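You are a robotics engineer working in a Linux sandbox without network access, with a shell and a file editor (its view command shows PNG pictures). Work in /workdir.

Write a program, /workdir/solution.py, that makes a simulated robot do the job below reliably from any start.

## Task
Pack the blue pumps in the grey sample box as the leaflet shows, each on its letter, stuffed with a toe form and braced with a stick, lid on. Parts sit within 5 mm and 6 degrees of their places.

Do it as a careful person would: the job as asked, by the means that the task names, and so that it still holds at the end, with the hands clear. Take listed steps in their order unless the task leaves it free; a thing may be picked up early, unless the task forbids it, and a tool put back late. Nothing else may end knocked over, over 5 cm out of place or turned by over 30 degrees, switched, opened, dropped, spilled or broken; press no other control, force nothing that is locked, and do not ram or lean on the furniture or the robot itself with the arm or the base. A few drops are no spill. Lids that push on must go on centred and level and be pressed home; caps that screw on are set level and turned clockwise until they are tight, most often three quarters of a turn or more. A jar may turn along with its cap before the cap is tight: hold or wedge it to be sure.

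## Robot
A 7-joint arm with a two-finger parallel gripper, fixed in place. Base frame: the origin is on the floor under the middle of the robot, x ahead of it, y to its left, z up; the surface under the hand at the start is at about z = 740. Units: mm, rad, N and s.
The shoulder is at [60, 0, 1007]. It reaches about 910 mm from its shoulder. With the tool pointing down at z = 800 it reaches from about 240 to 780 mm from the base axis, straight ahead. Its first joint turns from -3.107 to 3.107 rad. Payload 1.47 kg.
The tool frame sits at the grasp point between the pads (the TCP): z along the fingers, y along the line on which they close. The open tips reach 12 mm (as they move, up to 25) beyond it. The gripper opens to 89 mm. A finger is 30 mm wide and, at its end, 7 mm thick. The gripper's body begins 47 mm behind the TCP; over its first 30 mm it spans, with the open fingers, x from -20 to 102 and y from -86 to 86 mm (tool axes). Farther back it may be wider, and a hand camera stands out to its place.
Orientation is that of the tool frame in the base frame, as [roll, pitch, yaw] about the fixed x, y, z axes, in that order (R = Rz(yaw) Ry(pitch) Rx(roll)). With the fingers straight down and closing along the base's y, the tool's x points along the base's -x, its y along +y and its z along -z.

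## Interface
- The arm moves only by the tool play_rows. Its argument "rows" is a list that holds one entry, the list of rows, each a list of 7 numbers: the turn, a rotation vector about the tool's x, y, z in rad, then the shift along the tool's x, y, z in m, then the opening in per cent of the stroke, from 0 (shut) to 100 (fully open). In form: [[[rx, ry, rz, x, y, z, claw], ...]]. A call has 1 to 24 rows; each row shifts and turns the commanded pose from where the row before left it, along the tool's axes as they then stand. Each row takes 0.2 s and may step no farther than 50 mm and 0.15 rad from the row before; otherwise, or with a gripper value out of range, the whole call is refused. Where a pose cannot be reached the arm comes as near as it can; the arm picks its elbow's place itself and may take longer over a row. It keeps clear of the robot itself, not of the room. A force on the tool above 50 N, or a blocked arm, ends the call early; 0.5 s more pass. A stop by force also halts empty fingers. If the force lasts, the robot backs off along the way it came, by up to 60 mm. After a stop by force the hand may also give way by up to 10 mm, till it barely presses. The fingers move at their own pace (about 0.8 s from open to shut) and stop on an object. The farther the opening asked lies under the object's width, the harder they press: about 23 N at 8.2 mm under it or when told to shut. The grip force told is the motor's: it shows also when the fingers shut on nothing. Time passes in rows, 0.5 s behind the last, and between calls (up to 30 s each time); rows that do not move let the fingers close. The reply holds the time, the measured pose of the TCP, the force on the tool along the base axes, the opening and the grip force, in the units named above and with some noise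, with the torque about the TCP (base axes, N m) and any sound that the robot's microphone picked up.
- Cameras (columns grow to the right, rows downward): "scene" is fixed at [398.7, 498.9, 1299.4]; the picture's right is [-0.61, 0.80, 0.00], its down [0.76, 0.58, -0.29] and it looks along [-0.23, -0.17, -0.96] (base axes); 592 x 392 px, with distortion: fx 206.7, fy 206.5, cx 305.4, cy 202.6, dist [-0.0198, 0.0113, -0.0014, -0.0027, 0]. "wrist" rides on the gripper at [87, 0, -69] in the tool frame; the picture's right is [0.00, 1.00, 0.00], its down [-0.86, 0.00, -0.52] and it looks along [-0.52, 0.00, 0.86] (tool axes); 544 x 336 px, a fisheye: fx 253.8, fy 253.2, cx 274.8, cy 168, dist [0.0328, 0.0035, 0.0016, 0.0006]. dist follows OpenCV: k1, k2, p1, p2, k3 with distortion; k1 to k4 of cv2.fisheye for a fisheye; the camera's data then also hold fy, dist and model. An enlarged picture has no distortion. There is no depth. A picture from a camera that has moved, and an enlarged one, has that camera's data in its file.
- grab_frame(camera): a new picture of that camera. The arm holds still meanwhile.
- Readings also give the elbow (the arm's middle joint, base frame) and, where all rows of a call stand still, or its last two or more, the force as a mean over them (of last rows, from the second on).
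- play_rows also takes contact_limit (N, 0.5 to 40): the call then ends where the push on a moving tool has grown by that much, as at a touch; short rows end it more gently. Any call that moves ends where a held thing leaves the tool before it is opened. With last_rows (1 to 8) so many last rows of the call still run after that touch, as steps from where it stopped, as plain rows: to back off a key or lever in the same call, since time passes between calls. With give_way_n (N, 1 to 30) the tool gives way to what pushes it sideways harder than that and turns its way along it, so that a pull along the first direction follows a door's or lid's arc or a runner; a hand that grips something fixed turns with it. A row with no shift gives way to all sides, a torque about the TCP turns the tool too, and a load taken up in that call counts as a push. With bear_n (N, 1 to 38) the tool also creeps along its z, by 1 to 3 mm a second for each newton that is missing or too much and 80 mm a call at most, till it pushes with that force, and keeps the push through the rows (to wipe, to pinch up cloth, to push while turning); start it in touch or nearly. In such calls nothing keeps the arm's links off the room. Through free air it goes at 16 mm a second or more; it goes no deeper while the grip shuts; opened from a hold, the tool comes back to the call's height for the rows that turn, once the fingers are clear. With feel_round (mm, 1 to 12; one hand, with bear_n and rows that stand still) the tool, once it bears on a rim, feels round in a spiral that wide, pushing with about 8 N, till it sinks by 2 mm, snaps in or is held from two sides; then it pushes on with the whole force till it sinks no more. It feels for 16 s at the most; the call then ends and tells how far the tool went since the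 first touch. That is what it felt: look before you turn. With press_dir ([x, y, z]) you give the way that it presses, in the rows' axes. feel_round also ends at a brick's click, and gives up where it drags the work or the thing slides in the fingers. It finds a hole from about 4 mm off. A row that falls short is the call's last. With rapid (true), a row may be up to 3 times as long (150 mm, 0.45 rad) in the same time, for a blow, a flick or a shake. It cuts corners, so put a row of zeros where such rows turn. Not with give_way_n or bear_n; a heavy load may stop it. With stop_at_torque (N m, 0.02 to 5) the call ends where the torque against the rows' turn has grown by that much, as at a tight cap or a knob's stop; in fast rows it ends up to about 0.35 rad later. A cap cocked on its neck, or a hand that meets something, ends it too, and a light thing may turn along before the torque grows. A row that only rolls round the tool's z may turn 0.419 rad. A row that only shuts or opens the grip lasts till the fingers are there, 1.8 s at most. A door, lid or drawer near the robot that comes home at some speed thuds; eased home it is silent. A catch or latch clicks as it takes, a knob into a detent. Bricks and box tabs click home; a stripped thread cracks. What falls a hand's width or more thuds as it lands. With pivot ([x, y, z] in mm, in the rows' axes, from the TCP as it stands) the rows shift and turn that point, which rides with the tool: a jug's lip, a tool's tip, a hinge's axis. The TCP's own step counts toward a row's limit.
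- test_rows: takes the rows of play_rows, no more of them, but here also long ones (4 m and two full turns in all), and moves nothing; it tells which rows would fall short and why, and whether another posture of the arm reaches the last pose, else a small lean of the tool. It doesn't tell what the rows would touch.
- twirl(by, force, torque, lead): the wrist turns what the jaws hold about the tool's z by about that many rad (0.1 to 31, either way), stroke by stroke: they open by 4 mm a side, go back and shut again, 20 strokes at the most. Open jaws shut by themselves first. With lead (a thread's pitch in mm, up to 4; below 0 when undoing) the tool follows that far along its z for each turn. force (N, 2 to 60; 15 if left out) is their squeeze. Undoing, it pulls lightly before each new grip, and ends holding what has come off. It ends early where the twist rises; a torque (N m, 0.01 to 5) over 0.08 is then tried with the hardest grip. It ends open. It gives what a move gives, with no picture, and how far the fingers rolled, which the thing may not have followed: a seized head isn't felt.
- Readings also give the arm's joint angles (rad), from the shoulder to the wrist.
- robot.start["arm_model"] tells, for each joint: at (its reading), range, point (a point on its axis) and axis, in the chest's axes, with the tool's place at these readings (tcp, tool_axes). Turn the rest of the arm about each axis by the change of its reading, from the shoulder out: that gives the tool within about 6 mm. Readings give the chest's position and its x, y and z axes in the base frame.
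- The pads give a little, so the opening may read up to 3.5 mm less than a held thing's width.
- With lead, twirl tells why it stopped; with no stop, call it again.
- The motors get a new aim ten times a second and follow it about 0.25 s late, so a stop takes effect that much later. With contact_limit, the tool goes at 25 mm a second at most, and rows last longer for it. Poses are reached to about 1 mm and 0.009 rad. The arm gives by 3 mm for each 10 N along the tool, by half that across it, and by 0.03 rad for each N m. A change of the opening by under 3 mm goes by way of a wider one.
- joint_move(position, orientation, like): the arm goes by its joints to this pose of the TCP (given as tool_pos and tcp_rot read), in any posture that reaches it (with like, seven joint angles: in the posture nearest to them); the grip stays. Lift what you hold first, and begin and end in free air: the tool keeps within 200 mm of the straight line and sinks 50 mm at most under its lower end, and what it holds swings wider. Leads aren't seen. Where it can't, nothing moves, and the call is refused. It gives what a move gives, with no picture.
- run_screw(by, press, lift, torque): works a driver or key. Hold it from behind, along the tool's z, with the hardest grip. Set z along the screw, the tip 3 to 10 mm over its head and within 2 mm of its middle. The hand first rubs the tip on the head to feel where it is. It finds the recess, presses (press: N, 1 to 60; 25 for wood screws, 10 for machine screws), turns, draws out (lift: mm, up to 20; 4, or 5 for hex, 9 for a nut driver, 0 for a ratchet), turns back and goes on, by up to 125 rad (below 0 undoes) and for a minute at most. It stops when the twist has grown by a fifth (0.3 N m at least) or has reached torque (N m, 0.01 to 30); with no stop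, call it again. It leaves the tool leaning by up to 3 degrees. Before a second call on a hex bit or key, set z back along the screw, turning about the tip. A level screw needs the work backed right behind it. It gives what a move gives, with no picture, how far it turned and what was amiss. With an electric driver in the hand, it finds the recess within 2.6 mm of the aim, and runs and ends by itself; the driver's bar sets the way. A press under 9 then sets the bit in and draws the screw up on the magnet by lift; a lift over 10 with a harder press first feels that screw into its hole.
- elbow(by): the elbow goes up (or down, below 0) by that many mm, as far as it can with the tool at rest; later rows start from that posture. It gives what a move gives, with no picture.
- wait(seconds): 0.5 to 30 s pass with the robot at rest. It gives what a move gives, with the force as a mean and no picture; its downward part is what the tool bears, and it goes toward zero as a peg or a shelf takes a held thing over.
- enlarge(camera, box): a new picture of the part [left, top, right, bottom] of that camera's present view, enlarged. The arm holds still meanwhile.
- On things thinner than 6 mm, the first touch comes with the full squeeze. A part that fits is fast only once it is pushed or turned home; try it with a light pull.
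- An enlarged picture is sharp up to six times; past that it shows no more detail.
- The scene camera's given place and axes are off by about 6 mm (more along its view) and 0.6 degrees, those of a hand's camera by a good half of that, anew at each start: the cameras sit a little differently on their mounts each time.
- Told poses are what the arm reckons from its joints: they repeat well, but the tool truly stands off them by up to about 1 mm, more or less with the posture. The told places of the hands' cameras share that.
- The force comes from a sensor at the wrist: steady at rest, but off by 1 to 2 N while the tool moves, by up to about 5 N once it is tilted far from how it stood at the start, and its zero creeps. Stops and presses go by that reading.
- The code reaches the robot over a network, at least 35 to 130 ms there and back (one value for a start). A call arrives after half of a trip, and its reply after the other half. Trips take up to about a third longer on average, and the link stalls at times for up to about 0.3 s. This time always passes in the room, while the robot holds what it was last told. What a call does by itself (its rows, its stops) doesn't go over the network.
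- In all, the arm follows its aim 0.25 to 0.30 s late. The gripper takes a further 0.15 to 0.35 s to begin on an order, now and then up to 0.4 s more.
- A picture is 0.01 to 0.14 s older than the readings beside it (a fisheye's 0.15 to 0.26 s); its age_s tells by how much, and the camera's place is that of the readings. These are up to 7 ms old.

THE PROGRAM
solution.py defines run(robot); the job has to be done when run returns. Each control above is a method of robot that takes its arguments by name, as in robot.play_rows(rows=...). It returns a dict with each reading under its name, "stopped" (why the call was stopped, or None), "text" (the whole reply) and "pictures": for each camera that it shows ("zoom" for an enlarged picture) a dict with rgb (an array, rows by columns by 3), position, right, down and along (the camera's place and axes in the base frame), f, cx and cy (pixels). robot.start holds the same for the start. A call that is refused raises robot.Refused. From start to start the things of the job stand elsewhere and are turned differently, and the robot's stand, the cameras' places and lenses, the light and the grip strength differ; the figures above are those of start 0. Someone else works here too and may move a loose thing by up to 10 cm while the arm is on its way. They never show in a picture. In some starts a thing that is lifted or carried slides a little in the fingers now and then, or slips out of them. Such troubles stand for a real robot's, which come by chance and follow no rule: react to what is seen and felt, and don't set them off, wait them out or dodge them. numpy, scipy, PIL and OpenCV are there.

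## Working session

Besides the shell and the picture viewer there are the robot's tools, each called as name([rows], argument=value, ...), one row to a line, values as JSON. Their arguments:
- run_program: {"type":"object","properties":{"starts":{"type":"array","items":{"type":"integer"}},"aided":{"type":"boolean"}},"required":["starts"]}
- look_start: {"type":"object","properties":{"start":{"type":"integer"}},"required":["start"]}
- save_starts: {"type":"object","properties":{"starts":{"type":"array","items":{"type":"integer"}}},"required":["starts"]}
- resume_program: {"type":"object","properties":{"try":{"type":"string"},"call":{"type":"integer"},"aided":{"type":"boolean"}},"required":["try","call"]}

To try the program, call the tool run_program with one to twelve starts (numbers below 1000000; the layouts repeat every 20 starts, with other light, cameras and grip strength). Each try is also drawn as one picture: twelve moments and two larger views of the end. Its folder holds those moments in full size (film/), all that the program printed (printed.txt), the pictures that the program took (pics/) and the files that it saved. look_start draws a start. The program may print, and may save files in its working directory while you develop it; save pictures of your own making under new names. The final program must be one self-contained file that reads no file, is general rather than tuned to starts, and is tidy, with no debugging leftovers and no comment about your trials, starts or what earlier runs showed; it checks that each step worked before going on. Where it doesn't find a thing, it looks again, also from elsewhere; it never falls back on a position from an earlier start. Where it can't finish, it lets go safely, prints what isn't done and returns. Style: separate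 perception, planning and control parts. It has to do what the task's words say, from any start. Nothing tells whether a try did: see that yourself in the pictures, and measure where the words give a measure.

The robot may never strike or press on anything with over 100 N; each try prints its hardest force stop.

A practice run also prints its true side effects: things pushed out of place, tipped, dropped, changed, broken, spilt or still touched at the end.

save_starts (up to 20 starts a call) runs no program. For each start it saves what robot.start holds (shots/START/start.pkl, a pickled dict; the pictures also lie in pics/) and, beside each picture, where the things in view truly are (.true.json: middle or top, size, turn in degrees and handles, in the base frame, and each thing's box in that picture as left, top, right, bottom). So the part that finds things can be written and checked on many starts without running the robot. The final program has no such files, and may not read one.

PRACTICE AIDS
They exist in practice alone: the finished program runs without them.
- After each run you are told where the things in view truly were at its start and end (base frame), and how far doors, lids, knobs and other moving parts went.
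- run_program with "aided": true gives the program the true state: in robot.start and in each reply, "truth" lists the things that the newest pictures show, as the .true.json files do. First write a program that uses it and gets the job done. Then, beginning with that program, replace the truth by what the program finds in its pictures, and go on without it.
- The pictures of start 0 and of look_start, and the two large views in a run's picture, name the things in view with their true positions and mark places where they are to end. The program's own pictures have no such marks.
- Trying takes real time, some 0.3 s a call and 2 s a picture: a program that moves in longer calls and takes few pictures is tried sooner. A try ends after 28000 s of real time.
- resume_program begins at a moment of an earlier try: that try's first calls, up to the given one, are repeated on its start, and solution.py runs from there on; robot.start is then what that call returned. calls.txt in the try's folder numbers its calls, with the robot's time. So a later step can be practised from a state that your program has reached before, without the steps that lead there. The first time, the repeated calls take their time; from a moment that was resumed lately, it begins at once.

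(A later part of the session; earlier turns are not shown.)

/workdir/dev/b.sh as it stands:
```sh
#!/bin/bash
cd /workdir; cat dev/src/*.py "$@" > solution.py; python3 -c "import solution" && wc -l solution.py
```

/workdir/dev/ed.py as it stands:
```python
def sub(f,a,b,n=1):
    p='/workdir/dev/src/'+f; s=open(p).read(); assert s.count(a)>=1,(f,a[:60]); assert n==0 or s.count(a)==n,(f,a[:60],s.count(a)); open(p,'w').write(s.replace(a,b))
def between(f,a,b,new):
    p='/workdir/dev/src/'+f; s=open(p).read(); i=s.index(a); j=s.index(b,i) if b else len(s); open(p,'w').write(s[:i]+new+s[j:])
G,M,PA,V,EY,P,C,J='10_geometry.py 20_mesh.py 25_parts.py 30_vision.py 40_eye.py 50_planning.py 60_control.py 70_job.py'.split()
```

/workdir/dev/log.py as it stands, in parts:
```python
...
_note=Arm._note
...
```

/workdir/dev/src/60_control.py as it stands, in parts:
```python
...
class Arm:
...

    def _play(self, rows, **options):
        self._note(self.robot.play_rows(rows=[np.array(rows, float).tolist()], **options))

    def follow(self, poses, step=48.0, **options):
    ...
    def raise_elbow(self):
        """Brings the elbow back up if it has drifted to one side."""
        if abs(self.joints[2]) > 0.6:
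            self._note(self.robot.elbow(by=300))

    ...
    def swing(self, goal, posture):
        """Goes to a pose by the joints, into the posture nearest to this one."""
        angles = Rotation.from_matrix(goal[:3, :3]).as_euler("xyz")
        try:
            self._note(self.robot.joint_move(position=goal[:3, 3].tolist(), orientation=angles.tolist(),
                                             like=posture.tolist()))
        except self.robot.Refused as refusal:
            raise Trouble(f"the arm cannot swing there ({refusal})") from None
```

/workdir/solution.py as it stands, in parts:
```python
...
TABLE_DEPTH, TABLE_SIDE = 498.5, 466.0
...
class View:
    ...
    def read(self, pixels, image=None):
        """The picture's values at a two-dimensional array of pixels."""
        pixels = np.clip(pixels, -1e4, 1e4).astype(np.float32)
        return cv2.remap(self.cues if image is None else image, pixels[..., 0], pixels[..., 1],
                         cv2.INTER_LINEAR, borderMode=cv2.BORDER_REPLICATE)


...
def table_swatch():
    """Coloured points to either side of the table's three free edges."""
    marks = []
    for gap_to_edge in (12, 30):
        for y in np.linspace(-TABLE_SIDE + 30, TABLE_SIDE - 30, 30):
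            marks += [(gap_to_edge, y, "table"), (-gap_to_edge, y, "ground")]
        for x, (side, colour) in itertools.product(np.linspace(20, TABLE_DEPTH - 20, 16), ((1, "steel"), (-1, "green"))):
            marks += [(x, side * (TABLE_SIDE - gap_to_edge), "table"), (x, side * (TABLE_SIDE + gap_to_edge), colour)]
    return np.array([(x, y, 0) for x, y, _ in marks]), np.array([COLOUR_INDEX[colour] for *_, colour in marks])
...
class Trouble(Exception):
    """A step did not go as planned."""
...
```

```bash
cd /workdir && export OMP_NUM_THREADS=1 OPENBLAS_NUM_THREADS=1 && cat dev/seat.py; python3 dev/seat.py '050*'; dev/b.sh; awk 'length>120{print FILENAME": "FNR": "length}' solution.py; python3 -m pyflakes solution.py 2>&1 | head; cat > /tmp/u.py <<'E'
import re,ast
s=open('/workdir/solution.py').read(); t=ast.parse(s)
names=set()
for n in ast.walk(t):
    if isinstance(n,(ast.FunctionDef,ast.ClassDef)): names.add(n.name)
    if isinstance(n,ast.Name) and isinstance(n.ctx,ast.Store): names.add(n.id)
    if isinstance(n,ast.Attribute) and isinstance(n.ctx,ast.Store): names.add(n.attr)
    if isinstance(n,ast.arg): names.add(n.arg)
print([n for n in names if len(re.findall(r'\b'+re.escape(n)+r'\b',s))<2])
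E
python3 /tmp/u.py
```

```text
import sys,re,glob,numpy as np,collections
np.set_printoptions(precision=1,suppress=True,linewidth=170)
R=collections.defaultdict(list)
for f in sorted(sum((glob.glob(f'/workdir/runs/{a}/log.txt') for a in sys.argv[1:]),[])):
    rev=False; seen=set()
    for l in open(f):
        if 'REVIEW' in l: rev=True; seen=set()
        m=re.search(r'SEATED (.*?) est \[(.*?)\] (\S+) true \[(.*?)\] (\S+)',l)
        if m:
            e=np.array(m[2].split()+[m[3]],float); t=np.array(m[4].split()+[m[5]],float)
            if np.linalg.norm(t[:3])<15: R[m[1],rev].append((e,t,f.split('/')[-2]))
for (n,rev),v in sorted(R.items()):
    e=np.array([x[0] for x in v]); t=np.array([x[1] for x in v]); d=np.linalg.norm(t[:,:3],axis=1)
    print(f'{n:10} {"rev" if rev else "   "} n{len(v)} true mean',t.mean(0),'sd',t.std(0),'| est-true',(e-t).mean(0),(e-t).std(0),'| max',d.max().round(1),v[d.argmax()][2])
carton         n11 true mean [-0.7  0.2  1.  -0.2] sd [0.4 1.  0.  0.4] | est-true [0.6 0.6 0.9 0.2] [0.4 0.8 0.5 0.2] | max 2.4 050_start122
carton     rev n11 true mean [-0.7  0.2  1.  -0.2] sd [0.4 1.  0.  0.4] | est-true [-0.3  0.7  1.2  2.1] [0.7 0.8 0.3 0.4] | max 2.4 050_start122
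divider        n11 true mean [-0.4  1.2  0.   0. ] sd [0.7 0.9 0.  0. ] | est-true [ 0.6 -0.7  0.3  0.1] [0.2 0.6 0.1 0.2] | max 3.4 050_start122
divider    rev n11 true mean [-0.4  1.1  0.   0.1] sd [0.7 0.7 0.  0.3] | est-true [ 0.2 -0.2  0.3 -0. ] [0.6 1.2 0.2 0.3] | max 2.4 050_start122
left pump      n11 true mean [0.2 1.1 0.5 0. ] sd [0.6 0.5 0.  0. ] | est-true [-0.2  0.1 -0.4  0.3] [0.5 0.6 0.2 0.3] | max 2.4 050_start122
left pump  rev n11 true mean [0.2 1.1 0.5 0. ] sd [0.6 0.5 0.  0. ] | est-true [-0.1 -0.2  0.4  0.4] [0.6 0.4 0.4 0.3] | max 2.4 050_start122
right pump     n11 true mean [ 0.1 -0.6  0.5  0.3] sd [0.8 0.8 0.  0.4] | est-true [-0.1  0.9 -0.6  0.2] [0.8 0.7 0.1 0.3] | max 2.9 050_start122
right pump rev n11 true mean [ 0.1 -0.5  0.5  0.3] sd [0.8 0.7 0.  0.4] | est-true [-0.6  0.4 -0.1  0.2] [0.4 0.5 0.3 0.3] | max 2.9 050_start122
sachet         n11 true mean [ 0.1 -0.5  1.   0. ] sd [0.6 1.  0.  0.6] | est-true [-0.1 -1.  -2.1  0.3] [0.5 0.8 0.3 0.5] | max 2.8 050_start133
sachet     rev n11 true mean [ 0.1 -0.5  1.   0. ] sd [0.6 1.  0.  0.6] | est-true [-0.3 -2.2 -2.2  0. ] [0.8 0.8 0.4 0.4] | max 2.8 050_start133
stick          n22 true mean [ 0.  -0.2 -0.   0.9] sd [1.  0.7 0.3 1.3] | est-true [-0.7  0.5  0.  -0.7] [0.8 0.4 0.4 1.4] | max 2.3 050_start135
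stick      rev n22 true mean [ 0.  -0.3 -0.   0.6] sd [1.  0.7 0.3 1.4] | est-true [-0.3  0.5 -0.4 -0.4] [0.4 0.4 0.4 1.5] | max 2.3 050_start135
toe form       n22 true mean [ 1.2  0.8 -0.5  1.2] sd [1.1 0.9 0.  0.8] | est-true [-0.6 -0.1  0.5  0.2] [0.5 1.  0.2 0.8] | max 3.3 050_start129
toe form   rev n22 true mean [ 1.4  0.8 -0.5  1. ] sd [0.8 0.9 0.  0.8] | est-true [-0.9 -0.3  0.3 -0. ] [0.5 0.6 0.3 0.4] | max 3.9 050_start126
2181 solution.py
solution.py: 975: 121
python3.13: No module named pyflakes
['__add__', 'run']
```

```bash
cd /workdir && cat dev/src/10_geometry.py dev/src/20_mesh.py; sed -n '1,200p' dev/src/25_parts.py
```

```text
"""Packs a pair of pumps into the sample box in the leaflet's order.

Divider, pumps, toe forms, sticks, carton and sachet, lid.  Every part is found by fitting a
coloured model of it to the edges in wrist-camera pictures: before it is gripped, while it
is held, and after it was put down.  Units are mm, rad and N; poses are 4 x 4 matrices.
"""
import contextlib
import functools
import itertools

import cv2
import numpy as np
from scipy.spatial.transform import Rotation

# ======================================================================================
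# Geometry
# ======================================================================================

rad = np.radians
UP = np.array([0.0, 0.0, 1.0])


def shift(x=0.0, y=0.0, z=0.0):
    pose = np.eye(4)
    pose[:3, 3] = x, y, z
    return pose


def turn(x=0.0, y=0.0, z=0.0):
    """The pose that turns by this rotation vector."""
    pose = np.eye(4)
    pose[:3, :3] = cv2.Rodrigues(np.array([x, y, z], float))[0]
    return pose


def motion(step):
    """The pose for a shift and a rotation vector, given as six numbers."""
    return shift(*step[:3]) @ turn(*step[3:])


def inverse(pose):
    return np.linalg.inv(pose)


def carry(pose, points):
    return np.asarray(points, float) @ pose[:3, :3].T + pose[:3, 3]


def unit(vectors):
    vectors = np.asarray(vectors, float)
    return vectors / (np.linalg.norm(vectors, axis=-1, keepdims=True) + 1e-12)


def wrap(angle):
    return (angle + np.pi) % (2 * np.pi) - np.pi


def heading(pose):
    return np.arctan2(pose[1, 0], pose[0, 0])


def tilt(pose):
    return np.arccos(np.clip(pose[2, 2], -1, 1))


def rotation_vector(pose):
    return Rotation.from_matrix(pose[:3, :3]).as_rotvec()


def gap(a, b):
    """Distance and angle between two poses."""
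    between = inverse(a) @ b
    return np.linalg.norm(between[:3, 3]), np.linalg.norm(rotation_vector(between))


def blend(a, b, share):
    """The pose this share of the way from a to b."""
    pose = a @ turn(*rotation_vector(inverse(a) @ b) * share)
    pose[:3, 3] = a[:3, 3] + (b[:3, 3] - a[:3, 3]) * share
    return pose


def raised(pose, by):
    return shift(z=by) @ pose


def at_height(pose, z):
    return raised(pose, z - pose[2, 3])


# ======================================================================================
# Models of the parts and of the hand
# ======================================================================================

COLOURS = {
    "table": (202, 187, 151), "charcoal": (76, 75, 67), "slate": (121, 123, 115), "rim": (121, 123, 115),
    "lining": (157, 154, 138), "floor": (192, 188, 168), "print": (178, 184, 191),
    "kraft": (117, 93, 58), "cut": (205, 160, 100), "blue": (50, 68, 120),
    "black": (62, 60, 56), "white": (245, 243, 226), "pulp": (255, 244, 213), "shade": (140, 135, 117),
    "cane": (218, 198, 139), "wood": (176, 143, 95), "red": (190, 60, 50),
    "band": (120, 180, 222), "hand": (49, 47, 41), "ground": (90, 91, 81),
    "steel": (138, 153, 158), "green": (131, 154, 121), "paper": (218, 209, 183),
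}
COLOUR_INDEX = {name: index for index, name in enumerate(COLOURS)}
PALETTE = np.array(list(COLOURS.values()), np.float32)


def sheet(grid, colours, closed=False):
    """Triangles between the rows of a grid of points; one colour, or one for each strip."""
    grid = np.asarray(grid, float)
    if closed:
        grid = np.concatenate([grid, grid[:, :1]], axis=1)
    if isinstance(colours, str):
        colours = [colours] * (len(grid) - 1)
    pieces = []
    for low, high, colour in zip(grid, grid[1:], colours):
        pieces.append((np.stack([low[:-1], low[1:], high[1:]], axis=1), colour))
        pieces.append((np.stack([low[:-1], high[1:], high[:-1]], axis=1), colour))
    return pieces


def fan(ring, colour):
    """Triangles that fill a convex ring of points."""
    ring = np.asarray(ring, float)
    return [(np.stack([np.broadcast_to(ring[0], ring[2:].shape), ring[1:-1], ring[2:]], 1), colour)]


def rectangle(x0, x1, y0, y1, z):
    return np.array([(x0, y0, z), (x1, y0, z), (x1, y1, z), (x0, y1, z)], float)


def centred(length, width, z, x=0.0, y=0.0):
    return rectangle(x - length / 2, x + length / 2, y - width / 2, y + width / 2, z)


def tube(rings, colour, end_colour=None):
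    """A closed solid through a series of convex rings."""
    return (sheet(rings, colour, closed=True) + fan(rings[0], colour)
            + fan(rings[-1], end_colour or colour))


def block(x0, x1, y0, y1, z0, z1, colour, top=None):
    return tube([rectangle(x0, x1, y0, y1, z0), rectangle(x0, x1, y0, y1, z1)], colour, top)


def moved(pieces, pose):
    return [(carry(pose, triangles), colour) for triangles, colour in pieces]


class Shape:
    """A coloured triangle mesh with the edges at which a picture of it may show a step."""

    def __init__(self, pieces):
        triangles = np.concatenate([piece for piece, _ in pieces])
        colours = np.concatenate([[COLOUR_INDEX[c]] * len(piece) for piece, c in pieces])
        normals = np.cross(triangles[:, 1] - triangles[:, 0], triangles[:, 2] - triangles[:, 0])
        self.kept = np.linalg.norm(normals, axis=1) > 1e-6
        self.triangles, self.colours = triangles[self.kept], colours[self.kept]
        self.corners = self.triangles.reshape(-1, 3)
        _, label = np.unique(self.corners.round(3) + 0.0, axis=0, return_inverse=True)
        label = label.ravel()
        sides = {}
        for face, k in itertools.product(range(len(self.triangles)), range(3)):
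            a, b, c = (3 * face + (k + i) % 3 for i in range(3))
            sides.setdefault(frozenset((label[a], label[b])), []).append((a, b, c, face))
        # For each edge: its ends, then the far corner of the face on either side.
        self.edges = np.array([(*uses[0][:3], uses[-1][2]) for uses in sides.values()])
        faces = np.array([(uses[0][3], uses[-1][3]) for uses in sides.values()])
        normals = unit(normals[self.kept])
        creased = np.abs(np.sum(normals[faces[:, 0]] * normals[faces[:, 1]], axis=1)) < 0.6
        self.marked = creased | (self.colours[faces[:, 0]] != self.colours[faces[:, 1]])
        self.low, self.high = self.corners.min(axis=0), self.corners.max(axis=0)
        self.middle = (self.low + self.high) / 2
        self.radius = np.linalg.norm(self.corners - self.middle, axis=1).max()


TABLE = 740.0
SHOULDER = np.array([60.0, 0.0, 1007.0])
MIRROR = np.diag([1.0, -1.0, 1.0, 1.0])
HALF_TURN = turn(z=np.pi)

# The box's frame: origin under its middle, x toward the pockets, y toward the left pump.
BOX_LENGTH, BOX_WIDTH, BOX_HEIGHT, CARD = 316.0, 184.0, 94.0, 2.0
BAY_MIDDLE, BAY_END, SHOE_LANE = -23.0, 110.0, 45.5
POCKET_X, POCKET_Y, POCKET_TOP, POCKET_FLOOR = 133.0, 42.0, 61.0, 51.0
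LID_LENGTH, LID_WIDTH, LID_HEIGHT = 325.0, 193.0, 32.0


def box_pieces():
    length, width = BOX_LENGTH - 2 * CARD, BOX_WIDTH - 2 * CARD
    pieces = sheet([centred(BOX_LENGTH, BOX_WIDTH, 0), centred(BOX_LENGTH, BOX_WIDTH, BOX_HEIGHT),
                    centred(length, width, BOX_HEIGHT), centred(length, width, CARD)],
                   ["charcoal", "rim", "lining"], closed=True)
    pieces += fan(centred(length, width, CARD), "floor")
    pieces += sheet([[(BAY_END, y, z) for y in (-width / 2, 0, width / 2)]
                     for z in (CARD, POCKET_TOP)], "lining")
    stations = np.array([0, 4, 12, 24, 36, 55, 75, 95, 115, 130, 145, 160, 175, 190, 210, 241.0])
    left = [2.5, 13.2, 21.1, 24.7, 26.1, 23, 20.6, 18.9, 17.1, 23.4, 27.5, 30.4, 29.4, 26.1, 16.9, 1]
    right = [3, 13.3, 21.5, 25.1, 26.4, 23.5, 20.8, 21.2, 23.5, 31.7, 37.4, 40.7, 39.5, 35.2, 23.2, 1.6]
    sole = sheet([np.c_[stations - 120.5, edge, np.full(len(stations), CARD + 0.1)]
                  for edge in (left, np.negative(right))], "print")
    pieces += moved(sole, shift(BAY_MIDDLE, SHOE_LANE))
    pieces += moved(sole, shift(BAY_MIDDLE, -SHOE_LANE) @ HALF_TURN @ MIRROR)
    for side in (1, -1):
        mouth, floor = (centred(36, 58, z, POCKET_X, side * POCKET_Y) for z in (POCKET_TOP, POCKET_FLOOR))
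        top = rectangle(BAY_END, length / 2, *sorted((0, side * width / 2)), POCKET_TOP)
        pieces += sheet([top, mouth, floor], ["floor", "lining"], closed=True) + fan(floor, "floor")
    return pieces


def box_solids():
    x, y = BOX_LENGTH / 2, BOX_WIDTH / 2
    return [(-x, x, y - CARD, y, 0, BOX_HEIGHT), (-x, x, -y, CARD - y, 0, BOX_HEIGHT),
            (x - CARD, x, -y, y, 0, BOX_HEIGHT), (-x, CARD - x, -y, y, 0, BOX_HEIGHT),
            (BAY_END, x, -y, y, 0, POCKET_TOP), (-x, x, -y, y, 0, CARD)]


# The box as it looks with the lid's shadow in it.
SHADED_BOX = Shape(tube([centred(BOX_LENGTH, BOX_WIDTH, z) for z in (0, BOX_HEIGHT)], "slate", "hand"))

DIVIDER_SOLIDS = [(-129.5, 129.5, -1.3, 1.3, 0, 70), (126.9, 129.5, -27.7, -1.3, 0, 70),
                  (-129.5, -126.9, 1.3, 27.7, 0, 70)]

# The left pump, toe toward +x.  Sole: x, left edge, right edge, height.
SOLE = np.array([
    (-116, 7.5, 7.3, 42), (-111, 18.2, 17.9, 41.7), (-100, 23.3, 24, 42.1), (-85, 27, 25.1, 41.8),
    (-70, 24.7, 24.9, 40.6), (-55, 22.4, 21.7, 37.8), (-42, 20.8, 21.3, 33.5), (-26, 19.4, 21.6, 27.2),
    (-10, 17.6, 22.6, 20.3), (4, 19.4, 29, 15.7), (20, 27.5, 36.1, 10.8), (36, 30.8, 41.1, 7.1),
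    (55, 28.2, 40.5, 5.5), (74, 25.1, 33.8, 5.1)])
# Heel cup from the back to the front: its foot, its bulge and its rim.
CUP = np.array([
    [(-121.2, 0, 39.1), (-124.8, 0, 59.9), (-117.6, 0, 82)],
    [(-116, 16, 39.6), (-118.8, 17.5, 61), (-113.8, 16, 81.6)],
    [(-102.8, 25.4, 39.8), (-104.8, 27.2, 57), (-104.1, 25, 78.9)],
    [(-84.9, 28.6, 42), (-85.4, 30.2, 55.1), (-85.9, 29.7, 70)],
    [(-64.3, 25.7, 36.4), (-64.7, 27.4, 47.2), (-65.1, 26.8, 56.6)],
    [(-45.5, 23.4, 32.2), (-46.4, 23.6, 37.2), (-46.3, 23.5, 36.7)]])
# Arches of the vamp: x at the sole and on top, left and right edge, lowest and highest z, fullness.
VAMP = [(7.1, 49.9, 23.3, 32.6, 13, 37.8, 0.84), (32.1, 56.8, 30.5, 39.8, 2.6, 36.3, 0.69),
        (46.7, 65.5, 31.3, 41.4, 1.1, 32.9, 0.85), (69.9, 75.9, 27, 35.7, 0.8, 29, 0.86),
        (87.3, 90.5, 18.8, 25.4, 0.6, 23.2, 0.89), (106.9, 110.3, 8.4, 11.4, 0.8, 15.5, 0.85),
        (121.5, 121.9, 0.9, 1.4, 3.5, 10.6, 0.79)]
PUMP_SOLIDS = [(-121, -45, -26, 26, 0, 41), (-124, -104, -26, 26, 41, 82), (-104, -55, 23.5, 29.5, 41, 72),
               (-104, -55, -29.5, -23.5, 41, 72), (-45, 10, -24, 21, 8, 30), (10, 80, -40, 30, 0, 36),
               (80, 122, -18, 14, 0, 23)]


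def arch(count, fullness):
    """Sideways and upward shares of the points of a rounded arch, and their angles."""
    angle = np.linspace(0, np.pi, count)
    return (np.sign(np.cos(angle)) * np.abs(np.cos(angle)) ** fullness,
            np.sin(angle).clip(0) ** fullness, angle)


def ring(count):
    angle = np.linspace(0, 2 * np.pi, count, endpoint=False)
    return np.cos(angle), np.sin(angle)


def pump_pieces():
    x, left, right, height = SOLE.T
    left, right = np.c_[x, left, height], np.c_[x, -right, height]
    pieces = sheet([left - 4.5 * UP, left, right, right - 4.5 * UP, left - 4.5 * UP], "black")
    foot, bulge, rim = np.concatenate([CUP[:0:-1] * (1, -1, 1), CUP]).transpose(1, 0, 2)
    wall = 2.5 * unit(np.c_[np.maximum(rim[:, 0], -92) - rim[:, 0], -rim[:, 1], np.zeros(len(rim))])
    pieces += sheet([foot, bulge, rim - 2 * UP, rim, rim + wall, bulge + wall, foot + wall + 4 * UP],
                    ["black"] * 2 + ["blue"] * 4)
    arches = []
    for x_low, x_high, left, right, low, high, fullness in VAMP:
        across, up, angle = arch(13, fullness)
        flare = 0 if arches else 7.7 * np.sin(2 * angle)
        arches.append(np.c_[x_low + (x_high - x_low) * up,
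                            (left - right + (left + right) * across) / 2 + flare, low + (high - low) * up])
    lining = [a + 2 * unit(((0, a[:, 1].mean(), a[:, 2].min()) - a) * (0, 1, 0.8)) for a in arches[:4]]
    pieces += sheet([*lining[::-1], *arches], ["black"] * 3 + ["blue"] * 7) + fan(lining[3], "black")
    cos, sin = ring(16)
    pieces += fan(np.c_[10.9 + 12.1 * cos, -4.1 + 12.1 * sin, 14.2 - 3.6 * cos], "white")
    cos, sin = ring(8)
    return pieces + tube([np.c_[x + r * cos, r * sin, np.full(8, z)] for x, r, z in
                          ((-93, 11.4, 0), (-93, 13.4, 18), (-95.7, 19.1, 37))], "blue")


FORM_SOLIDS = [(-30, -10, -9, 9, 12, 30), (-11, 12, -24, 24, 0, 24), (12, 22, -21, 21, 0, 19), (22, 31, -15, 15, 0, 11)]


def form_pieces():
    """The toe form, nose toward +x, with the fork at its back."""
    across, up, _ = arch(11, 0.9)
    sections = zip(np.linspace(-11.2, 31.5, 5), (24.3, 24.2, 21.5, 17, 10.1), (25, 23.7, 19.7, 14.9, 9.2))
    rings = [np.c_[np.full(11, x), w * across, h * up] for x, w, h in sections]
    pieces = tube(rings[::-1], "pulp", "shade") + block(-30, -11.2, -5, 5, 12.5, 16, "shade", "lining")
    for side in (1, -1):
        pieces += block(-30, -10, *sorted((side * 5, side * 9)), 12.5, 30.5, "shade", "pulp")
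    return pieces


STICK_LENGTH = 150.0


def stick_pieces(length=STICK_LENGTH):
    cos, sin = ring(12)
    return tube([np.c_[np.full(12, x), 3.5 * cos, 3.5 * sin] for x in (-length / 2, length / 2)], "cane")


def sachet_pieces():
    def outline(inset, z):
        x, y = 25 - inset, 15 - inset
        half = np.array([(x, y - 3, z), (x - 3, y, z), (3 - x, y, z), (-x, y - 3, z)])
        return np.concatenate([half, half * (-1, -1, 1)])

    rings = [outline(2.5, 0), outline(0, 4), outline(0, 13), outline(2.5, 16)]
    band = [[(x, y, z) for y, z in ((-14.6, 13.7), (-12.5, 16.1), (12.5, 16.1), (14.6, 13.7))] for x in (-7, 7)]
    return tube(rings, "white") + sheet(band, "band")


REST_SOLIDS = [(-85.5, 85.5, -38, 38, 0, 3.6), (45, 55, -38, 38, 3.6, 15), (-55, -45, -38, 38, 3.6, 15)]
NOTCHES = [shift(0, y, 19) for y in (22, -22)]

# The work place's frame: origin on the table's front edge, in its middle, x toward the wall.
TABLE_DEPTH, TABLE_SIDE = 498.5, 466.0
SHELF = (349.2, TABLE_DEPTH, -225, 225, 69, 80)
LEAFLET = shift(351.5, 0, 80) @ turn(y=np.arctan2(145, 287))


def station_pieces():
    def slab(y0, y1, colour):
        return fan(rectangle(0, TABLE_DEPTH, y0, y1, 0), colour)

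    return (slab(-TABLE_SIDE, TABLE_SIDE, "table") + slab(TABLE_SIDE, 560, "steel")
            + slab(-560, -TABLE_SIDE, "green") + block(*SHELF, "wood")
            + fan(rectangle(-90, 0, -TABLE_SIDE, TABLE_SIDE, 0), "ground")
            + moved(fan([(0, -210, 0), (0, 210, 0), (0, 210, 321), (0, -210, 321)], "paper"), LEAFLET))


def blocks(solids, colour, top=None):
    return [piece for solid in solids for piece in block(*solid, colour, top)]


class Solids:
    """Blocks, each as the pose of its middle and its half sizes."""

    def __init__(self, frames, halves):
        self.frames, self.halves = frames, halves

    @classmethod
    def within(cls, bounds):
        """From bounds that are given as x0, x1, y0, y1, z0, z1."""
        bounds = np.reshape(bounds, (-1, 3, 2)).astype(float)
        return cls(np.array([shift(*middle) for middle in bounds.mean(axis=2)]),
                   (bounds[..., 1] - bounds[..., 0]) / 2)

    def at(self, pose):
        return Solids(pose @ self.frames, self.halves)

    def __add__(self, other):
        return Solids(np.concatenate([self.frames, other.frames]), np.concatenate([self.halves, other.halves]))

    def lowest(self):
        return np.min(self.frames[:, 2, 3] - np.sum(np.abs(self.frames[:, 2, :3]) * self.halves, axis=1))

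    def clearance(self, body, poses):
        """The least gap, by separating axes, to another set of blocks that is taken through poses."""
        moving = (np.asarray(poses)[:, None] @ body.frames).reshape(-1, 4, 4)
        sizes = np.tile(body.halves, (len(poses), 1))
        offsets = np.einsum("fij,mfi->mfj", self.frames[:, :3, :3], moving[:, None, :3, 3] - self.frames[:, :3, 3])
        rough = np.max(np.abs(offsets) - self.halves, axis=2) - np.linalg.norm(sizes, axis=1)[:, None]
        m, f = np.nonzero(rough < 40)
        t, a, b = offsets[m, f], self.halves[f], sizes[m]
        r = self.frames[f, :3, :3].transpose(0, 2, 1) @ moving[m, :3, :3]
        s = np.abs(r)
        one, two = [1, 2, 0], [2, 0, 1]
        crossed = (np.abs(t[:, two, None] * r[:, one] - t[:, one, None] * r[:, two])
                   - a[:, one, None] * s[:, two] - a[:, two, None] * s[:, one]
                   - b[:, None, one] * s[:, :, two] - b[:, None, two] * s[:, :, one])
        crossed = np.where(s < 0.995, crossed / np.sqrt(1 - np.minimum(s, 0.995) ** 2), -np.inf)
        gaps = np.c_[np.abs(t) - a - np.einsum("nij,nj->ni", s, b),
```

```bash
cd /workdir && sed -n 975p solution.py && cat > /tmp/e.py <<'E'
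exec(open('dev/ed.py').read())
sub(V,'''        for x, (side, colour) in itertools.product(np.linspace(20, TABLE_DEPTH - 20, 16), ((1, "steel"), (-1, "green"))):
            marks += [(x, side * (TABLE_SIDE - gap_to_edge), "table"), (x, side * (TABLE_SIDE + gap_to_edge), colour)]''',
'''        for x, (side, colour) in itertools.product(np.linspace(20, TABLE_DEPTH - 20, 16), neighbours):
            marks += [(x, side * (TABLE_SIDE - gap_to_edge), "table"), (x, side * (TABLE_SIDE + gap_to_edge), colour)]''')
sub(V,'''    marks = []
    for gap_to_edge''','''    marks, neighbours = [], ((1, "steel"), (-1, "green"))
    for gap_to_edge''')
sub(C,'''    def _play(self, rows, **options):
        self._note(self.robot.play_rows(rows=[np.array(rows, float).tolist()], **options))
''','''    def _move(self, control, **arguments):
        try:
            self._note(control(**arguments))
        except self.robot.Refused as refusal:
            raise Trouble(f"a move was refused ({refusal})") from None

    def _play(self, rows, **options):
        self._move(self.robot.play_rows, rows=[np.array(rows, float).tolist()], **options)
''')
sub(C,"self._note(self.robot.elbow(by=300))","self._move(self.robot.elbow, by=300)")
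between(C,"        try:\n            self._note(self.robot.joint_move",None,'''        self._move(self.robot.joint_move, position=goal[:3, 3].tolist(), orientation=angles.tolist(),
                   like=posture.tolist())


''')
E
python3 /tmp/e.py; tail -12 dev/src/60_control.py; dev/b.sh dev/log.py; grep -h "is not under the hand\|is not where it was" runs/0[2-5]*/log.txt | sed -E 's/.*: the (.*) is not.*/\1/' | sort | uniq -c; grep -l "the stick is not" runs/0[2-5]*/log.txt; grep -h "left the tool" runs/0[2-5]*/log.txt | wc -l
```

```text
        for x, (side, colour) in itertools.product(np.linspace(20, TABLE_DEPTH - 20, 16), ((1, "steel"), (-1, "green"))):
        tool[:3, :3] = Rotation.from_matrix(np.transpose(model["tool_axes"])).as_matrix()
        for angle, at, point, axis in zip(joints, model["at"], model["point"], model["axis"]):
            pose = pose @ about(point, turn(*unit(axis) * (angle - at)))
        return pose @ tool

    def swing(self, goal, posture):
        """Goes to a pose by the joints, into the posture nearest to this one."""
        angles = Rotation.from_matrix(goal[:3, :3]).as_euler("xyz")
        self._move(self.robot.joint_move, position=goal[:3, 3].tolist(), orientation=angles.tolist(),
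                   like=posture.tolist())


2297 solution.py
     39 box
      6 carton
      8 divider
      7 left pump
     28 lid
      7 right pump
      7 sachet
      1 stick
     19 toe form
runs/031_start78/log.txt
runs/033_start78/log.txt
runs/039_start101/log.txt
runs/049_start115/log.txt
113
```

run_program(starts=[131,136,137,138,139,140,141,142,143,144,145,146], aided=true)

```text
start 131: the program ran to its end; ended at 775 s after 354 calls; force stops 0; side effects: none; picture: runs/051_start131/film.png
truly, at the start (base frame, mm): sample box middle [414.0, 93.0, 787.0], turned -97.0 degrees; sample box lid middle [402.0, 425.0, 756.0], turned -8.0 degrees; box divider middle [250.0, 100.0, 775.0], turned -88.0 degrees; left blue pump middle [368.0, -214.0, 781.0], turned -180.0 degrees; pulp toe form middle [530.0, -140.0, 755.0], turned 175.0 degrees; shoe stick middle [612.0, -207.0, 759.0], turned -174.0 degrees; right blue pump middle [263.0, -227.0, 781.0], turned 179.0 degrees; pulp toe form middle [452.0, -176.0, 755.0], turned -165.0 degrees; shoe stick middle [654.0, -202.0, 759.0], turned -174.0 degrees; drying sachet middle [531.0, -266.0, 748.0], turned -125.0 degrees; flannel middle [356.0, -493.0, 757.0], its own corners [[250.0, -478.0, 742.0], [340.0, -531.0, 742.0], [458.0, -521.0, 741.0], [380.0, -429.0, 741.0]], 23% lying open; stick rest middle [632.0, -205.0, 750.0], turned -84.0 degrees; leaflet middle [622.0, 100.0, 963.0], turned -90.0 degrees
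truly, at the end (base frame, mm): sample box middle [414.0, 93.0, 787.0], turned -97.0 degrees; sample box lid middle [414.0, 95.0, 820.0], turned -97.0 degrees; leaflet middle [622.0, 100.0, 963.0], turned -90.0 degrees; stick rest middle [632.0, -205.0, 750.0], turned -84.0 degrees
truly, parts that move: pink shoebox right inner wall turns from 90 (shut) to 0 (open) degrees: 0 at the start, 0 to 0 on the way, 0 at the end

start 136: the program ran to its end; ended at 681 s after 312 calls; force stops 0; side effects: none; picture: runs/051_start136/film.png
truly, at the start (base frame, mm): sample box middle [505.0, 15.0, 787.0], turned -90.0 degrees; sample box lid middle [486.0, 314.0, 756.0], turned -6.0 degrees; box divider middle [361.0, 6.0, 775.0], turned -89.0 degrees; left blue pump middle [468.0, -314.0, 781.0], turned 180.0 degrees; pulp toe form middle [575.0, -245.0, 755.0], turned -171.0 degrees; shoe stick middle [666.0, -283.0, 759.0], turned 161.0 degrees; right blue pump middle [379.0, -314.0, 781.0], turned 180.0 degrees; pulp toe form middle [562.0, -330.0, 755.0], turned -180.0 degrees; shoe stick middle [706.0, -297.0, 759.0], turned 161.0 degrees; drying sachet middle [550.0, -403.0, 748.0], turned -69.0 degrees; heel tip carton middle [744.0, 319.0, 752.0], turned 160.0 degrees; leaflet middle [722.0, 0.0, 963.0], turned -90.0 degrees
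truly, at the end (base frame, mm): sample box middle [506.0, 17.0, 787.0], turned -90.0 degrees; sample box lid middle [506.0, 17.0, 820.0], turned -90.0 degrees; leaflet middle [722.0, 0.0, 963.0], turned -90.0 degrees; stick rest middle [689.0, -291.0, 750.0], turned -109.0 degrees
truly, parts that move: pink shoebox right inner wall turns from 90 (shut) to 0 (open) degrees: 0 at the start, 0 to 0 on the way, 0 at the end; pink shoebox right wall top turns from 90 (shut) to 0 (open) degrees: 0 at the start, 0 to 0 on the way, 0 at the end; pink shoebox right outer wall turns from 90 (shut) to 0 (open) degrees: -0 at the start, -0 to -0 on the way, -0 at the end

start 137: the program ran to its end; ended at 801 s after 374 calls; force stops 0; side effects: none; picture: runs/051_start137/film.png
truly, at the start (base frame, mm): sample box middle [373.0, 374.0, 787.0], turned -41.0 degrees; sample box lid middle [105.0, 599.0, 756.0], turned 47.0 degrees; box divider middle [275.0, 239.0, 775.0], turned -45.0 degrees; left blue pump middle [569.0, 106.0, 781.0], turned -135.0 degrees; pulp toe form middle [559.0, 252.0, 755.0], turned -148.0 degrees; shoe stick middle [684.0, 254.0, 759.0], turned -133.0 degrees; right blue pump middle [473.0, 50.0, 781.0], turned -134.0 degrees; pulp toe form middle [634.0, 197.0, 755.0], turned -118.0 degrees; shoe stick middle [713.0, 284.0, 759.0], turned -133.0 degrees; drying sachet middle [703.0, 125.0, 748.0], turned -53.0 degrees; heel tip carton middle [280.0, 738.0, 752.0], turned -107.0 degrees; flannel middle [742.0, -97.0, 757.0], its own corners [[656.0, -161.0, 742.0], [757.0, -135.0, 742.0], [834.0, -45.0, 741.0], [714.0, -35.0, 741.0]], 23% lying open
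truly, at the end (base frame, mm): sample box middle [369.0, 380.0, 787.0], turned -42.0 degrees; sample box lid middle [370.0, 378.0, 820.0], turned -42.0 degrees; leaflet middle [510.0, 510.0, 963.0], turned -45.0 degrees; stick rest middle [698.0, 269.0, 750.0], turned -43.0 degrees
truly, parts that move: pink shoebox right inner wall turns from 90 (shut) to 0 (open) degrees: 0 at the start, 0 to 0 on the way, 0 at the end; pink shoebox right wall top turns from 90 (shut) to 0 (open) degrees: 0 at the start, 0 to 0 on the way, 0 at the end; pink shoebox right outer wall turns from 90 (shut) to 0 (open) degrees: -0 at the start, -0 to -0 on the way, -0 at the end

start 138: the program ran to its end; ended at 694 s after 320 calls; force stops 0; side effects: none; picture: runs/051_start138/film.png
truly, at the start (base frame, mm): sample box middle [363.0, 376.0, 787.0], turned -43.0 degrees; sample box lid middle [117.0, 581.0, 756.0], turned 48.0 degrees; box divider middle [235.0, 272.0, 775.0], turned -39.0 degrees; left blue pump middle [553.0, 109.0, 781.0], turned -135.0 degrees; pulp toe form middle [547.0, 248.0, 755.0], turned -132.0 degrees; shoe stick middle [681.0, 215.0, 759.0], turned -127.0 degrees; right blue pump middle [468.0, 38.0, 781.0], turned -137.0 degrees; pulp toe form middle [601.0, 188.0, 755.0], turned -134.0 degrees; shoe stick middle [706.0, 249.0, 759.0], turned -127.0 degrees; drying sachet middle [691.0, 94.0, 748.0], turned -61.0 degrees; heel tip carton middle [329.0, 699.0, 752.0], turned -109.0 degrees; leaflet middle [510.0, 510.0, 963.0], turned -45.0 degrees; stick rest middle [693.0, 232.0, 750.0], turned -37.0 degrees
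truly, at the end (base frame, mm): sample box middle [363.0, 376.0, 787.0], turned -43.0 degrees; sample box lid middle [363.0, 378.0, 820.0], turned -43.0 degrees; leaflet middle [510.0, 510.0, 963.0], turned -45.0 degrees; stick rest middle [693.0, 232.0, 750.0], turned -37.0 degrees
truly, parts that move: pink shoebox right inner wall turns from 90 (shut) to 0 (open) degrees: 0 at the start, 0 to 0 on the way, 0 at the end; pink shoebox right wall top turns from 90 (shut) to 0 (open) degrees: 0 at the start, 0 to 0 on the way, 0 at the end

start 139: the program ran to its end; ended at 816 s after 384 calls; force stops 0; side effects: none; picture: runs/051_start139/film.png
truly, at the start (base frame, mm): sample box middle [523.0, -2.0, 787.0], turned -94.0 degrees; sample box lid middle [495.0, 344.0, 756.0], turned -1.0 degrees; box divider middle [355.0, -35.0, 775.0], turned -90.0 degrees; left blue pump middle [473.0, -320.0, 781.0], turned 178.0 degrees; pulp toe form middle [561.0, -253.0, 755.0], turned 178.0 degrees; shoe stick middle [625.0, -357.0, 759.0], turned 179.0 degrees; right blue pump middle [360.0, -305.0, 781.0], turned -179.0 degrees; pulp toe form middle [558.0, -356.0, 755.0], turned -176.0 degrees; shoe stick middle [667.0, -358.0, 759.0], turned 179.0 degrees; drying sachet middle [556.0, -425.0, 748.0], turned -90.0 degrees; heel tip carton middle [710.0, 298.0, 752.0], turned -154.0 degrees; leaflet middle [722.0, 0.0, 963.0], turned -90.0 degrees
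truly, at the end (base frame, mm): sample box middle [523.0, -2.0, 787.0], turned -94.0 degrees; sample box lid middle [525.0, -1.0, 820.0], turned -94.0 degrees; leaflet middle [722.0, 0.0, 963.0], turned -90.0 degrees; stick rest middle [645.0, -357.0, 750.0], turned -91.0 degrees
truly, parts that move: pink shoebox right inner wall turns from 90 (shut) to 0 (open) degrees: 0 at the start, 0 to 0 on the way, 0 at the end; pink shoebox right wall top turns from 90 (shut) to 0 (open) degrees: 0 at the start, 0 to 0 on the way, 0 at the end; pink shoebox right outer wall turns from 90 (shut) to 0 (open) degrees: -0 at the start, -0 to -0 on the way, -0 at the end

start 140: the program ran to its end; ended at 789 s after 369 calls; force stops 0; side effects: none; picture: runs/051_start140/film.png
truly, at the start (base frame, mm): sample box middle [365.0, 390.0, 787.0], turned -45.0 degrees; sample box lid middle [126.0, 577.0, 756.0], turned 44.0 degrees; box divider middle [252.0, 272.0, 775.0], turned -44.0 degrees; left blue pump middle [553.0, 119.0, 781.0], turned -136.0 degrees; pulp toe form middle [548.0, 238.0, 755.0], turned -130.0 degrees; shoe stick middle [721.0, 229.0, 759.0], turned -96.0 degrees; right blue pump middle [487.0, 27.0, 781.0], turned -131.0 degrees; pulp toe form middle [630.0, 157.0, 755.0], turned -135.0 degrees; shoe stick middle [726.0, 271.0, 759.0], turned -96.0 degrees; drying sachet middle [700.0, 94.0, 748.0], turned -37.0 degrees; heel tip carton middle [300.0, 748.0, 752.0], turned -111.0 degrees; leaflet middle [510.0, 510.0, 963.0], turned -45.0 degrees
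truly, at the end (base frame, mm): sample box middle [363.0, 392.0, 787.0], turned -46.0 degrees; sample box lid middle [361.0, 393.0, 820.0], turned -45.0 degrees; leaflet middle [510.0, 510.0, 963.0], turned -45.0 degrees; stick rest middle [724.0, 250.0, 750.0], turned -6.0 degrees
truly, parts that move: pink shoebox right inner wall turns from 90 (shut) to 0 (open) degrees: 0 at the start, 0 to 0 on the way, 0 at the end; pink shoebox right wall top turns from 90 (shut) to 0 (open) degrees: 0 at the start, 0 to 0 on the way, 0 at the end; pink shoebox right outer wall turns from 90 (shut) to 0 (open) degrees: -0 at the start, -0 to -0 on the way, -0 at the end

start 141: the program ran to its end; ended at 714 s after 331 calls; force stops 0; side effects: none; picture: runs/051_start141/film.png
truly, at the start (base frame, mm): sample box middle [522.0, -7.0, 787.0], turned -90.0 degrees; sample box lid middle [501.0, 333.0, 756.0], turned 3.0 degrees; box divider middle [360.0, 45.0, 775.0], turned -93.0 degrees; left blue pump middle [468.0, -314.0, 781.0], turned -180.0 degrees; pulp toe form middle [559.0, -215.0, 755.0], turned -179.0 degrees; shoe stick middle [635.0, -359.0, 759.0], turned -166.0 degrees; right blue pump middle [364.0, -326.0, 781.0], turned 177.0 degrees; pulp toe form middle [556.0, -334.0, 755.0], turned -180.0 degrees; shoe stick middle [675.0, -349.0, 759.0], turned -166.0 degrees; drying sachet middle [547.0, -405.0, 748.0], turned -89.0 degrees; heel tip carton middle [736.0, 248.0, 752.0], turned -162.0 degrees; stick rest middle [654.0, -354.0, 750.0], turned -76.0 degrees; flannel middle [456.0, -593.0, 757.0], its own corners [[350.0, -578.0, 742.0], [440.0, -631.0, 742.0], [558.0, -621.0, 741.0], [480.0, -529.0, 741.0]],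 23% lying open
truly, at the end (base frame, mm): sample box middle [522.0, -4.0, 787.0], turned -90.0 degrees; sample box lid middle [524.0, -5.0, 820.0], turned -90.0 degrees; leaflet middle [722.0, 0.0, 963.0], turned -90.0 degrees; stick rest middle [657.0, -353.0, 750.0], turned -77.0 degrees
truly, parts that move: pink shoebox right inner wall turns from 90 (shut) to 0 (open) degrees: 0 at the start, 0 to 0 on the way, 0 at the end; pink shoebox right wall top turns from 90 (shut) to 0 (open) degrees: 0 at the start, 0 to 0 on the way, 0 at the end; pink shoebox right outer wall turns from 90 (shut) to 0 (open) degrees: -0 at the start, -0 to -0 on the way, -0 at the end

start 142: the program ran to its end; ended at 778 s after 351 calls; force stops 0; side effects: none; picture: runs/051_start142/film.png
truly, at the start (base frame, mm): sample box middle [520.0, 17.0, 787.0], turned -84.0 degrees; sample box lid middle [496.0, 322.0, 756.0], turned -7.0 degrees; box divider middle [355.0, 35.0, 775.0], turned -93.0 degrees; left blue pump middle [470.0, -320.0, 781.0], turned 178.0 degrees; pulp toe form middle [584.0, -228.0, 755.0], turned 168.0 degrees; shoe stick middle [674.0, -299.0, 759.0], turned 165.0 degrees; right blue pump middle [362.0, -311.0, 781.0], turned 179.0 degrees; pulp toe form middle [577.0, -315.0, 755.0], turned 167.0 degrees; shoe stick middle [714.0, -310.0, 759.0], turned 165.0 degrees; drying sachet middle [564.0, -408.0, 748.0], turned -76.0 degrees; leaflet middle [722.0, 0.0, 963.0], turned -90.0 degrees
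truly, at the end (base frame, mm): sample box middle [520.0, 18.0, 787.0], turned -84.0 degrees; sample box lid middle [520.0, 20.0, 820.0], turned -84.0 degrees; leaflet middle [722.0, 0.0, 963.0], turned -90.0 degrees; stick rest middle [693.0, -304.0, 750.0], turned -105.0 degrees
truly, parts that move: pink shoebox right inner wall turns from 90 (shut) to 0 (open) degrees: 0 at the start, 0 to 0 on the way, 0 at the end; pink shoebox right wall top turns from 90 (shut) to 0 (open) degrees: 0 at the start, 0 to 0 on the way, 0 at the end; pink shoebox right outer wall turns from 90 (shut) to 0 (open) degrees: -0 at the start, -0 to -0 on the way, -0 at the end

start 143: the program ran to its end; ended at 708 s after 323 calls; force stops 0; side effects: none; picture: runs/051_start143/film.png
truly, at the start (base frame, mm): sample box middle [524.0, 9.0, 787.0], turned -86.0 degrees; sample box lid middle [510.0, 289.0, 756.0], turned 1.0 degrees; box divider middle [355.0, 30.0, 775.0], turned -88.0 degrees; left blue pump middle [470.0, -307.0, 781.0], turned 179.0 degrees; pulp toe form middle [571.0, -218.0, 755.0], turned 167.0 degrees; shoe stick middle [662.0, -293.0, 759.0], turned 169.0 degrees; right blue pump middle [368.0, -325.0, 781.0], turned -179.0 degrees; pulp toe form middle [558.0, -347.0, 755.0], turned 169.0 degrees; shoe stick middle [703.0, -300.0, 759.0], turned 169.0 degrees; drying sachet middle [557.0, -421.0, 748.0], turned -83.0 degrees; heel tip carton middle [741.0, 251.0, 752.0], turned -163.0 degrees; leaflet middle [722.0, 0.0, 963.0], turned -90.0 degrees; stick rest middle [682.0, -296.0, 750.0], turned -101.0 degrees
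truly, at the end (base frame, mm): sample box middle [524.0, 9.0, 787.0], turned -86.0 degrees; sample box lid middle [525.0, 10.0, 820.0], turned -86.0 degrees; leaflet middle [722.0, 0.0, 963.0], turned -90.0 degrees; stick rest middle [682.0, -296.0, 750.0], turned -101.0 degrees
truly, parts that move: pink shoebox right inner wall turns from 90 (shut) to 0 (open) degrees: 0 at the start, 0 to 0 on the way, 0 at the end; pink shoebox right wall top turns from 90 (shut) to 0 (open) degrees: 0 at the start, 0 to 0 on the way, 0 at the end; pink shoebox right outer wall turns from 90 (shut) to 0 (open) degrees: -0 at the start, -0 to -0 on the way, -0 at the end

start 144: the program ran to its end; ended at 728 s after 347 calls; force stops 0; side effects: none; picture: runs/051_start144/film.png
truly, at the start (base frame, mm): sample box middle [336.0, 393.0, 787.0], turned -52.0 degrees; sample box lid middle [112.0, 579.0, 756.0], turned 45.0 degrees; box divider middle [239.0, 251.0, 775.0], turned -45.0 degrees; left blue pump middle [558.0, 108.0, 781.0], turned -135.0 degrees; pulp toe form middle [569.0, 226.0, 755.0], turned -140.0 degrees; shoe stick middle [661.0, 238.0, 759.0], turned -129.0 degrees; right blue pump middle [474.0, 46.0, 781.0], turned -142.0 degrees; pulp toe form middle [655.0, 142.0, 755.0], turned -139.0 degrees; shoe stick middle [687.0, 271.0, 759.0], turned -129.0 degrees; drying sachet middle [715.0, 108.0, 748.0], turned -54.0 degrees; heel tip carton middle [291.0, 752.0, 752.0], turned -145.0 degrees; leaflet middle [510.0, 511.0, 963.0], turned -45.0 degrees
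truly, at the end (base frame, mm): sample box middle [336.0, 393.0, 787.0], turned -37.0 degrees; sample box lid middle [335.0, 392.0, 820.0], turned -37.0 degrees; leaflet middle [510.0, 511.0, 963.0], turned -45.0 degrees; stick rest middle [674.0, 254.0, 750.0], turned -39.0 degrees
truly, parts that move: pink shoebox right inner wall turns from 90 (shut) to 0 (open) degrees: 0 at the start, 0 to 0 on the way, 0 at the end; pink shoebox right wall top turns from 90 (shut) to 0 (open) degrees: 0 at the start, 0 to 0 on the way, 0 at the end; pink shoebox right outer wall turns from 90 (shut) to 0 (open) degrees: -0 at the start, -0 to -0 on the way, -0 at the end

start 145: the program ran to its end; ended at 821 s after 399 calls; force stops 0; side effects: none; picture: runs/051_start145/film.png
truly, at the start (base frame, mm): sample box middle [336.0, 394.0, 787.0], turned -50.0 degrees; sample box lid middle [124.0, 598.0, 756.0], turned 42.0 degrees; box divider middle [262.0, 244.0, 775.0], turned -46.0 degrees; left blue pump middle [553.0, 109.0, 781.0], turned -135.0 degrees; pulp toe form middle [540.0, 254.0, 755.0], turned -145.0 degrees; shoe stick middle [669.0, 262.0, 759.0], turned -147.0 degrees; right blue pump middle [490.0, 46.0, 781.0], turned -135.0 degrees; pulp toe form middle [611.0, 194.0, 755.0], turned -114.0 degrees; shoe stick middle [705.0, 285.0, 759.0], turned -147.0 degrees; drying sachet middle [720.0, 126.0, 748.0], turned -39.0 degrees; heel tip carton middle [291.0, 744.0, 752.0], turned -118.0 degrees; flannel middle [742.0, -97.0, 757.0], its own corners [[656.0, -161.0, 742.0], [757.0, -135.0, 742.0], [834.0, -45.0, 741.0], [714.0, -35.0, 741.0]], 23% lying open
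truly, at the end (base frame, mm): sample box middle [324.0, 384.0, 787.0], turned -40.0 degrees; sample box lid middle [326.0, 385.0, 820.0], turned -40.0 degrees; leaflet middle [510.0, 510.0, 963.0], turned -45.0 degrees; stick rest middle [687.0, 273.0, 750.0], turned -57.0 degrees
truly, parts that move: pink shoebox right inner wall turns from 90 (shut) to 0 (open) degrees: 0 at the start, 0 to 0 on the way, 0 at the end; pink shoebox right wall top turns from 90 (shut) to 0 (open) degrees: 0 at the start, 0 to 0 on the way, 0 at the end

start 146: the program ran to its end; ended at 702 s after 313 calls; force stops 0; side effects: none; picture: runs/051_start146/film.png
truly, at the start (base frame, mm): sample box middle [520.0, 37.0, 787.0], turned -82.0 degrees; sample box lid middle [501.0, 325.0, 756.0], turned -2.0 degrees; box divider middle [360.0, 0.0, 775.0], turned -90.0 degrees; left blue pump middle [473.0, -296.0, 781.0], turned 179.0 degrees; pulp toe form middle [576.0, -248.0, 755.0], turned 173.0 degrees; shoe stick middle [676.0, -305.0, 759.0], turned 163.0 degrees; right blue pump middle [367.0, -306.0, 781.0], turned -176.0 degrees; pulp toe form middle [576.0, -365.0, 755.0], turned 175.0 degrees; shoe stick middle [717.0, -317.0, 759.0], turned 163.0 degrees; drying sachet middle [566.0, -434.0, 748.0], turned -94.0 degrees; heel tip carton middle [716.0, 249.0, 752.0], turned -165.0 degrees; leaflet middle [722.0, 0.0, 963.0], turned -90.0 degrees
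truly, at the end (base frame, mm): sample box middle [520.0, 38.0, 787.0], turned -82.0 degrees; sample box lid middle [521.0, 38.0, 820.0], turned -82.0 degrees; leaflet middle [722.0, 0.0, 963.0], turned -90.0 degrees; stick rest middle [697.0, -311.0, 750.0], turned -106.0 degrees
truly, parts that move: pink shoebox right inner wall turns from 90 (shut) to 0 (open) degrees: 0 at the start, 0 to 0 on the way, 0 at the end; pink shoebox right wall top turns from 90 (shut) to 0 (open) degrees: 0 at the start, 0 to 0 on the way, 0 at the end; pink shoebox right outer wall turns from 90 (shut) to 0 (open) degrees: -0 at the start, -0 to -0 on the way, -0 at the end
```

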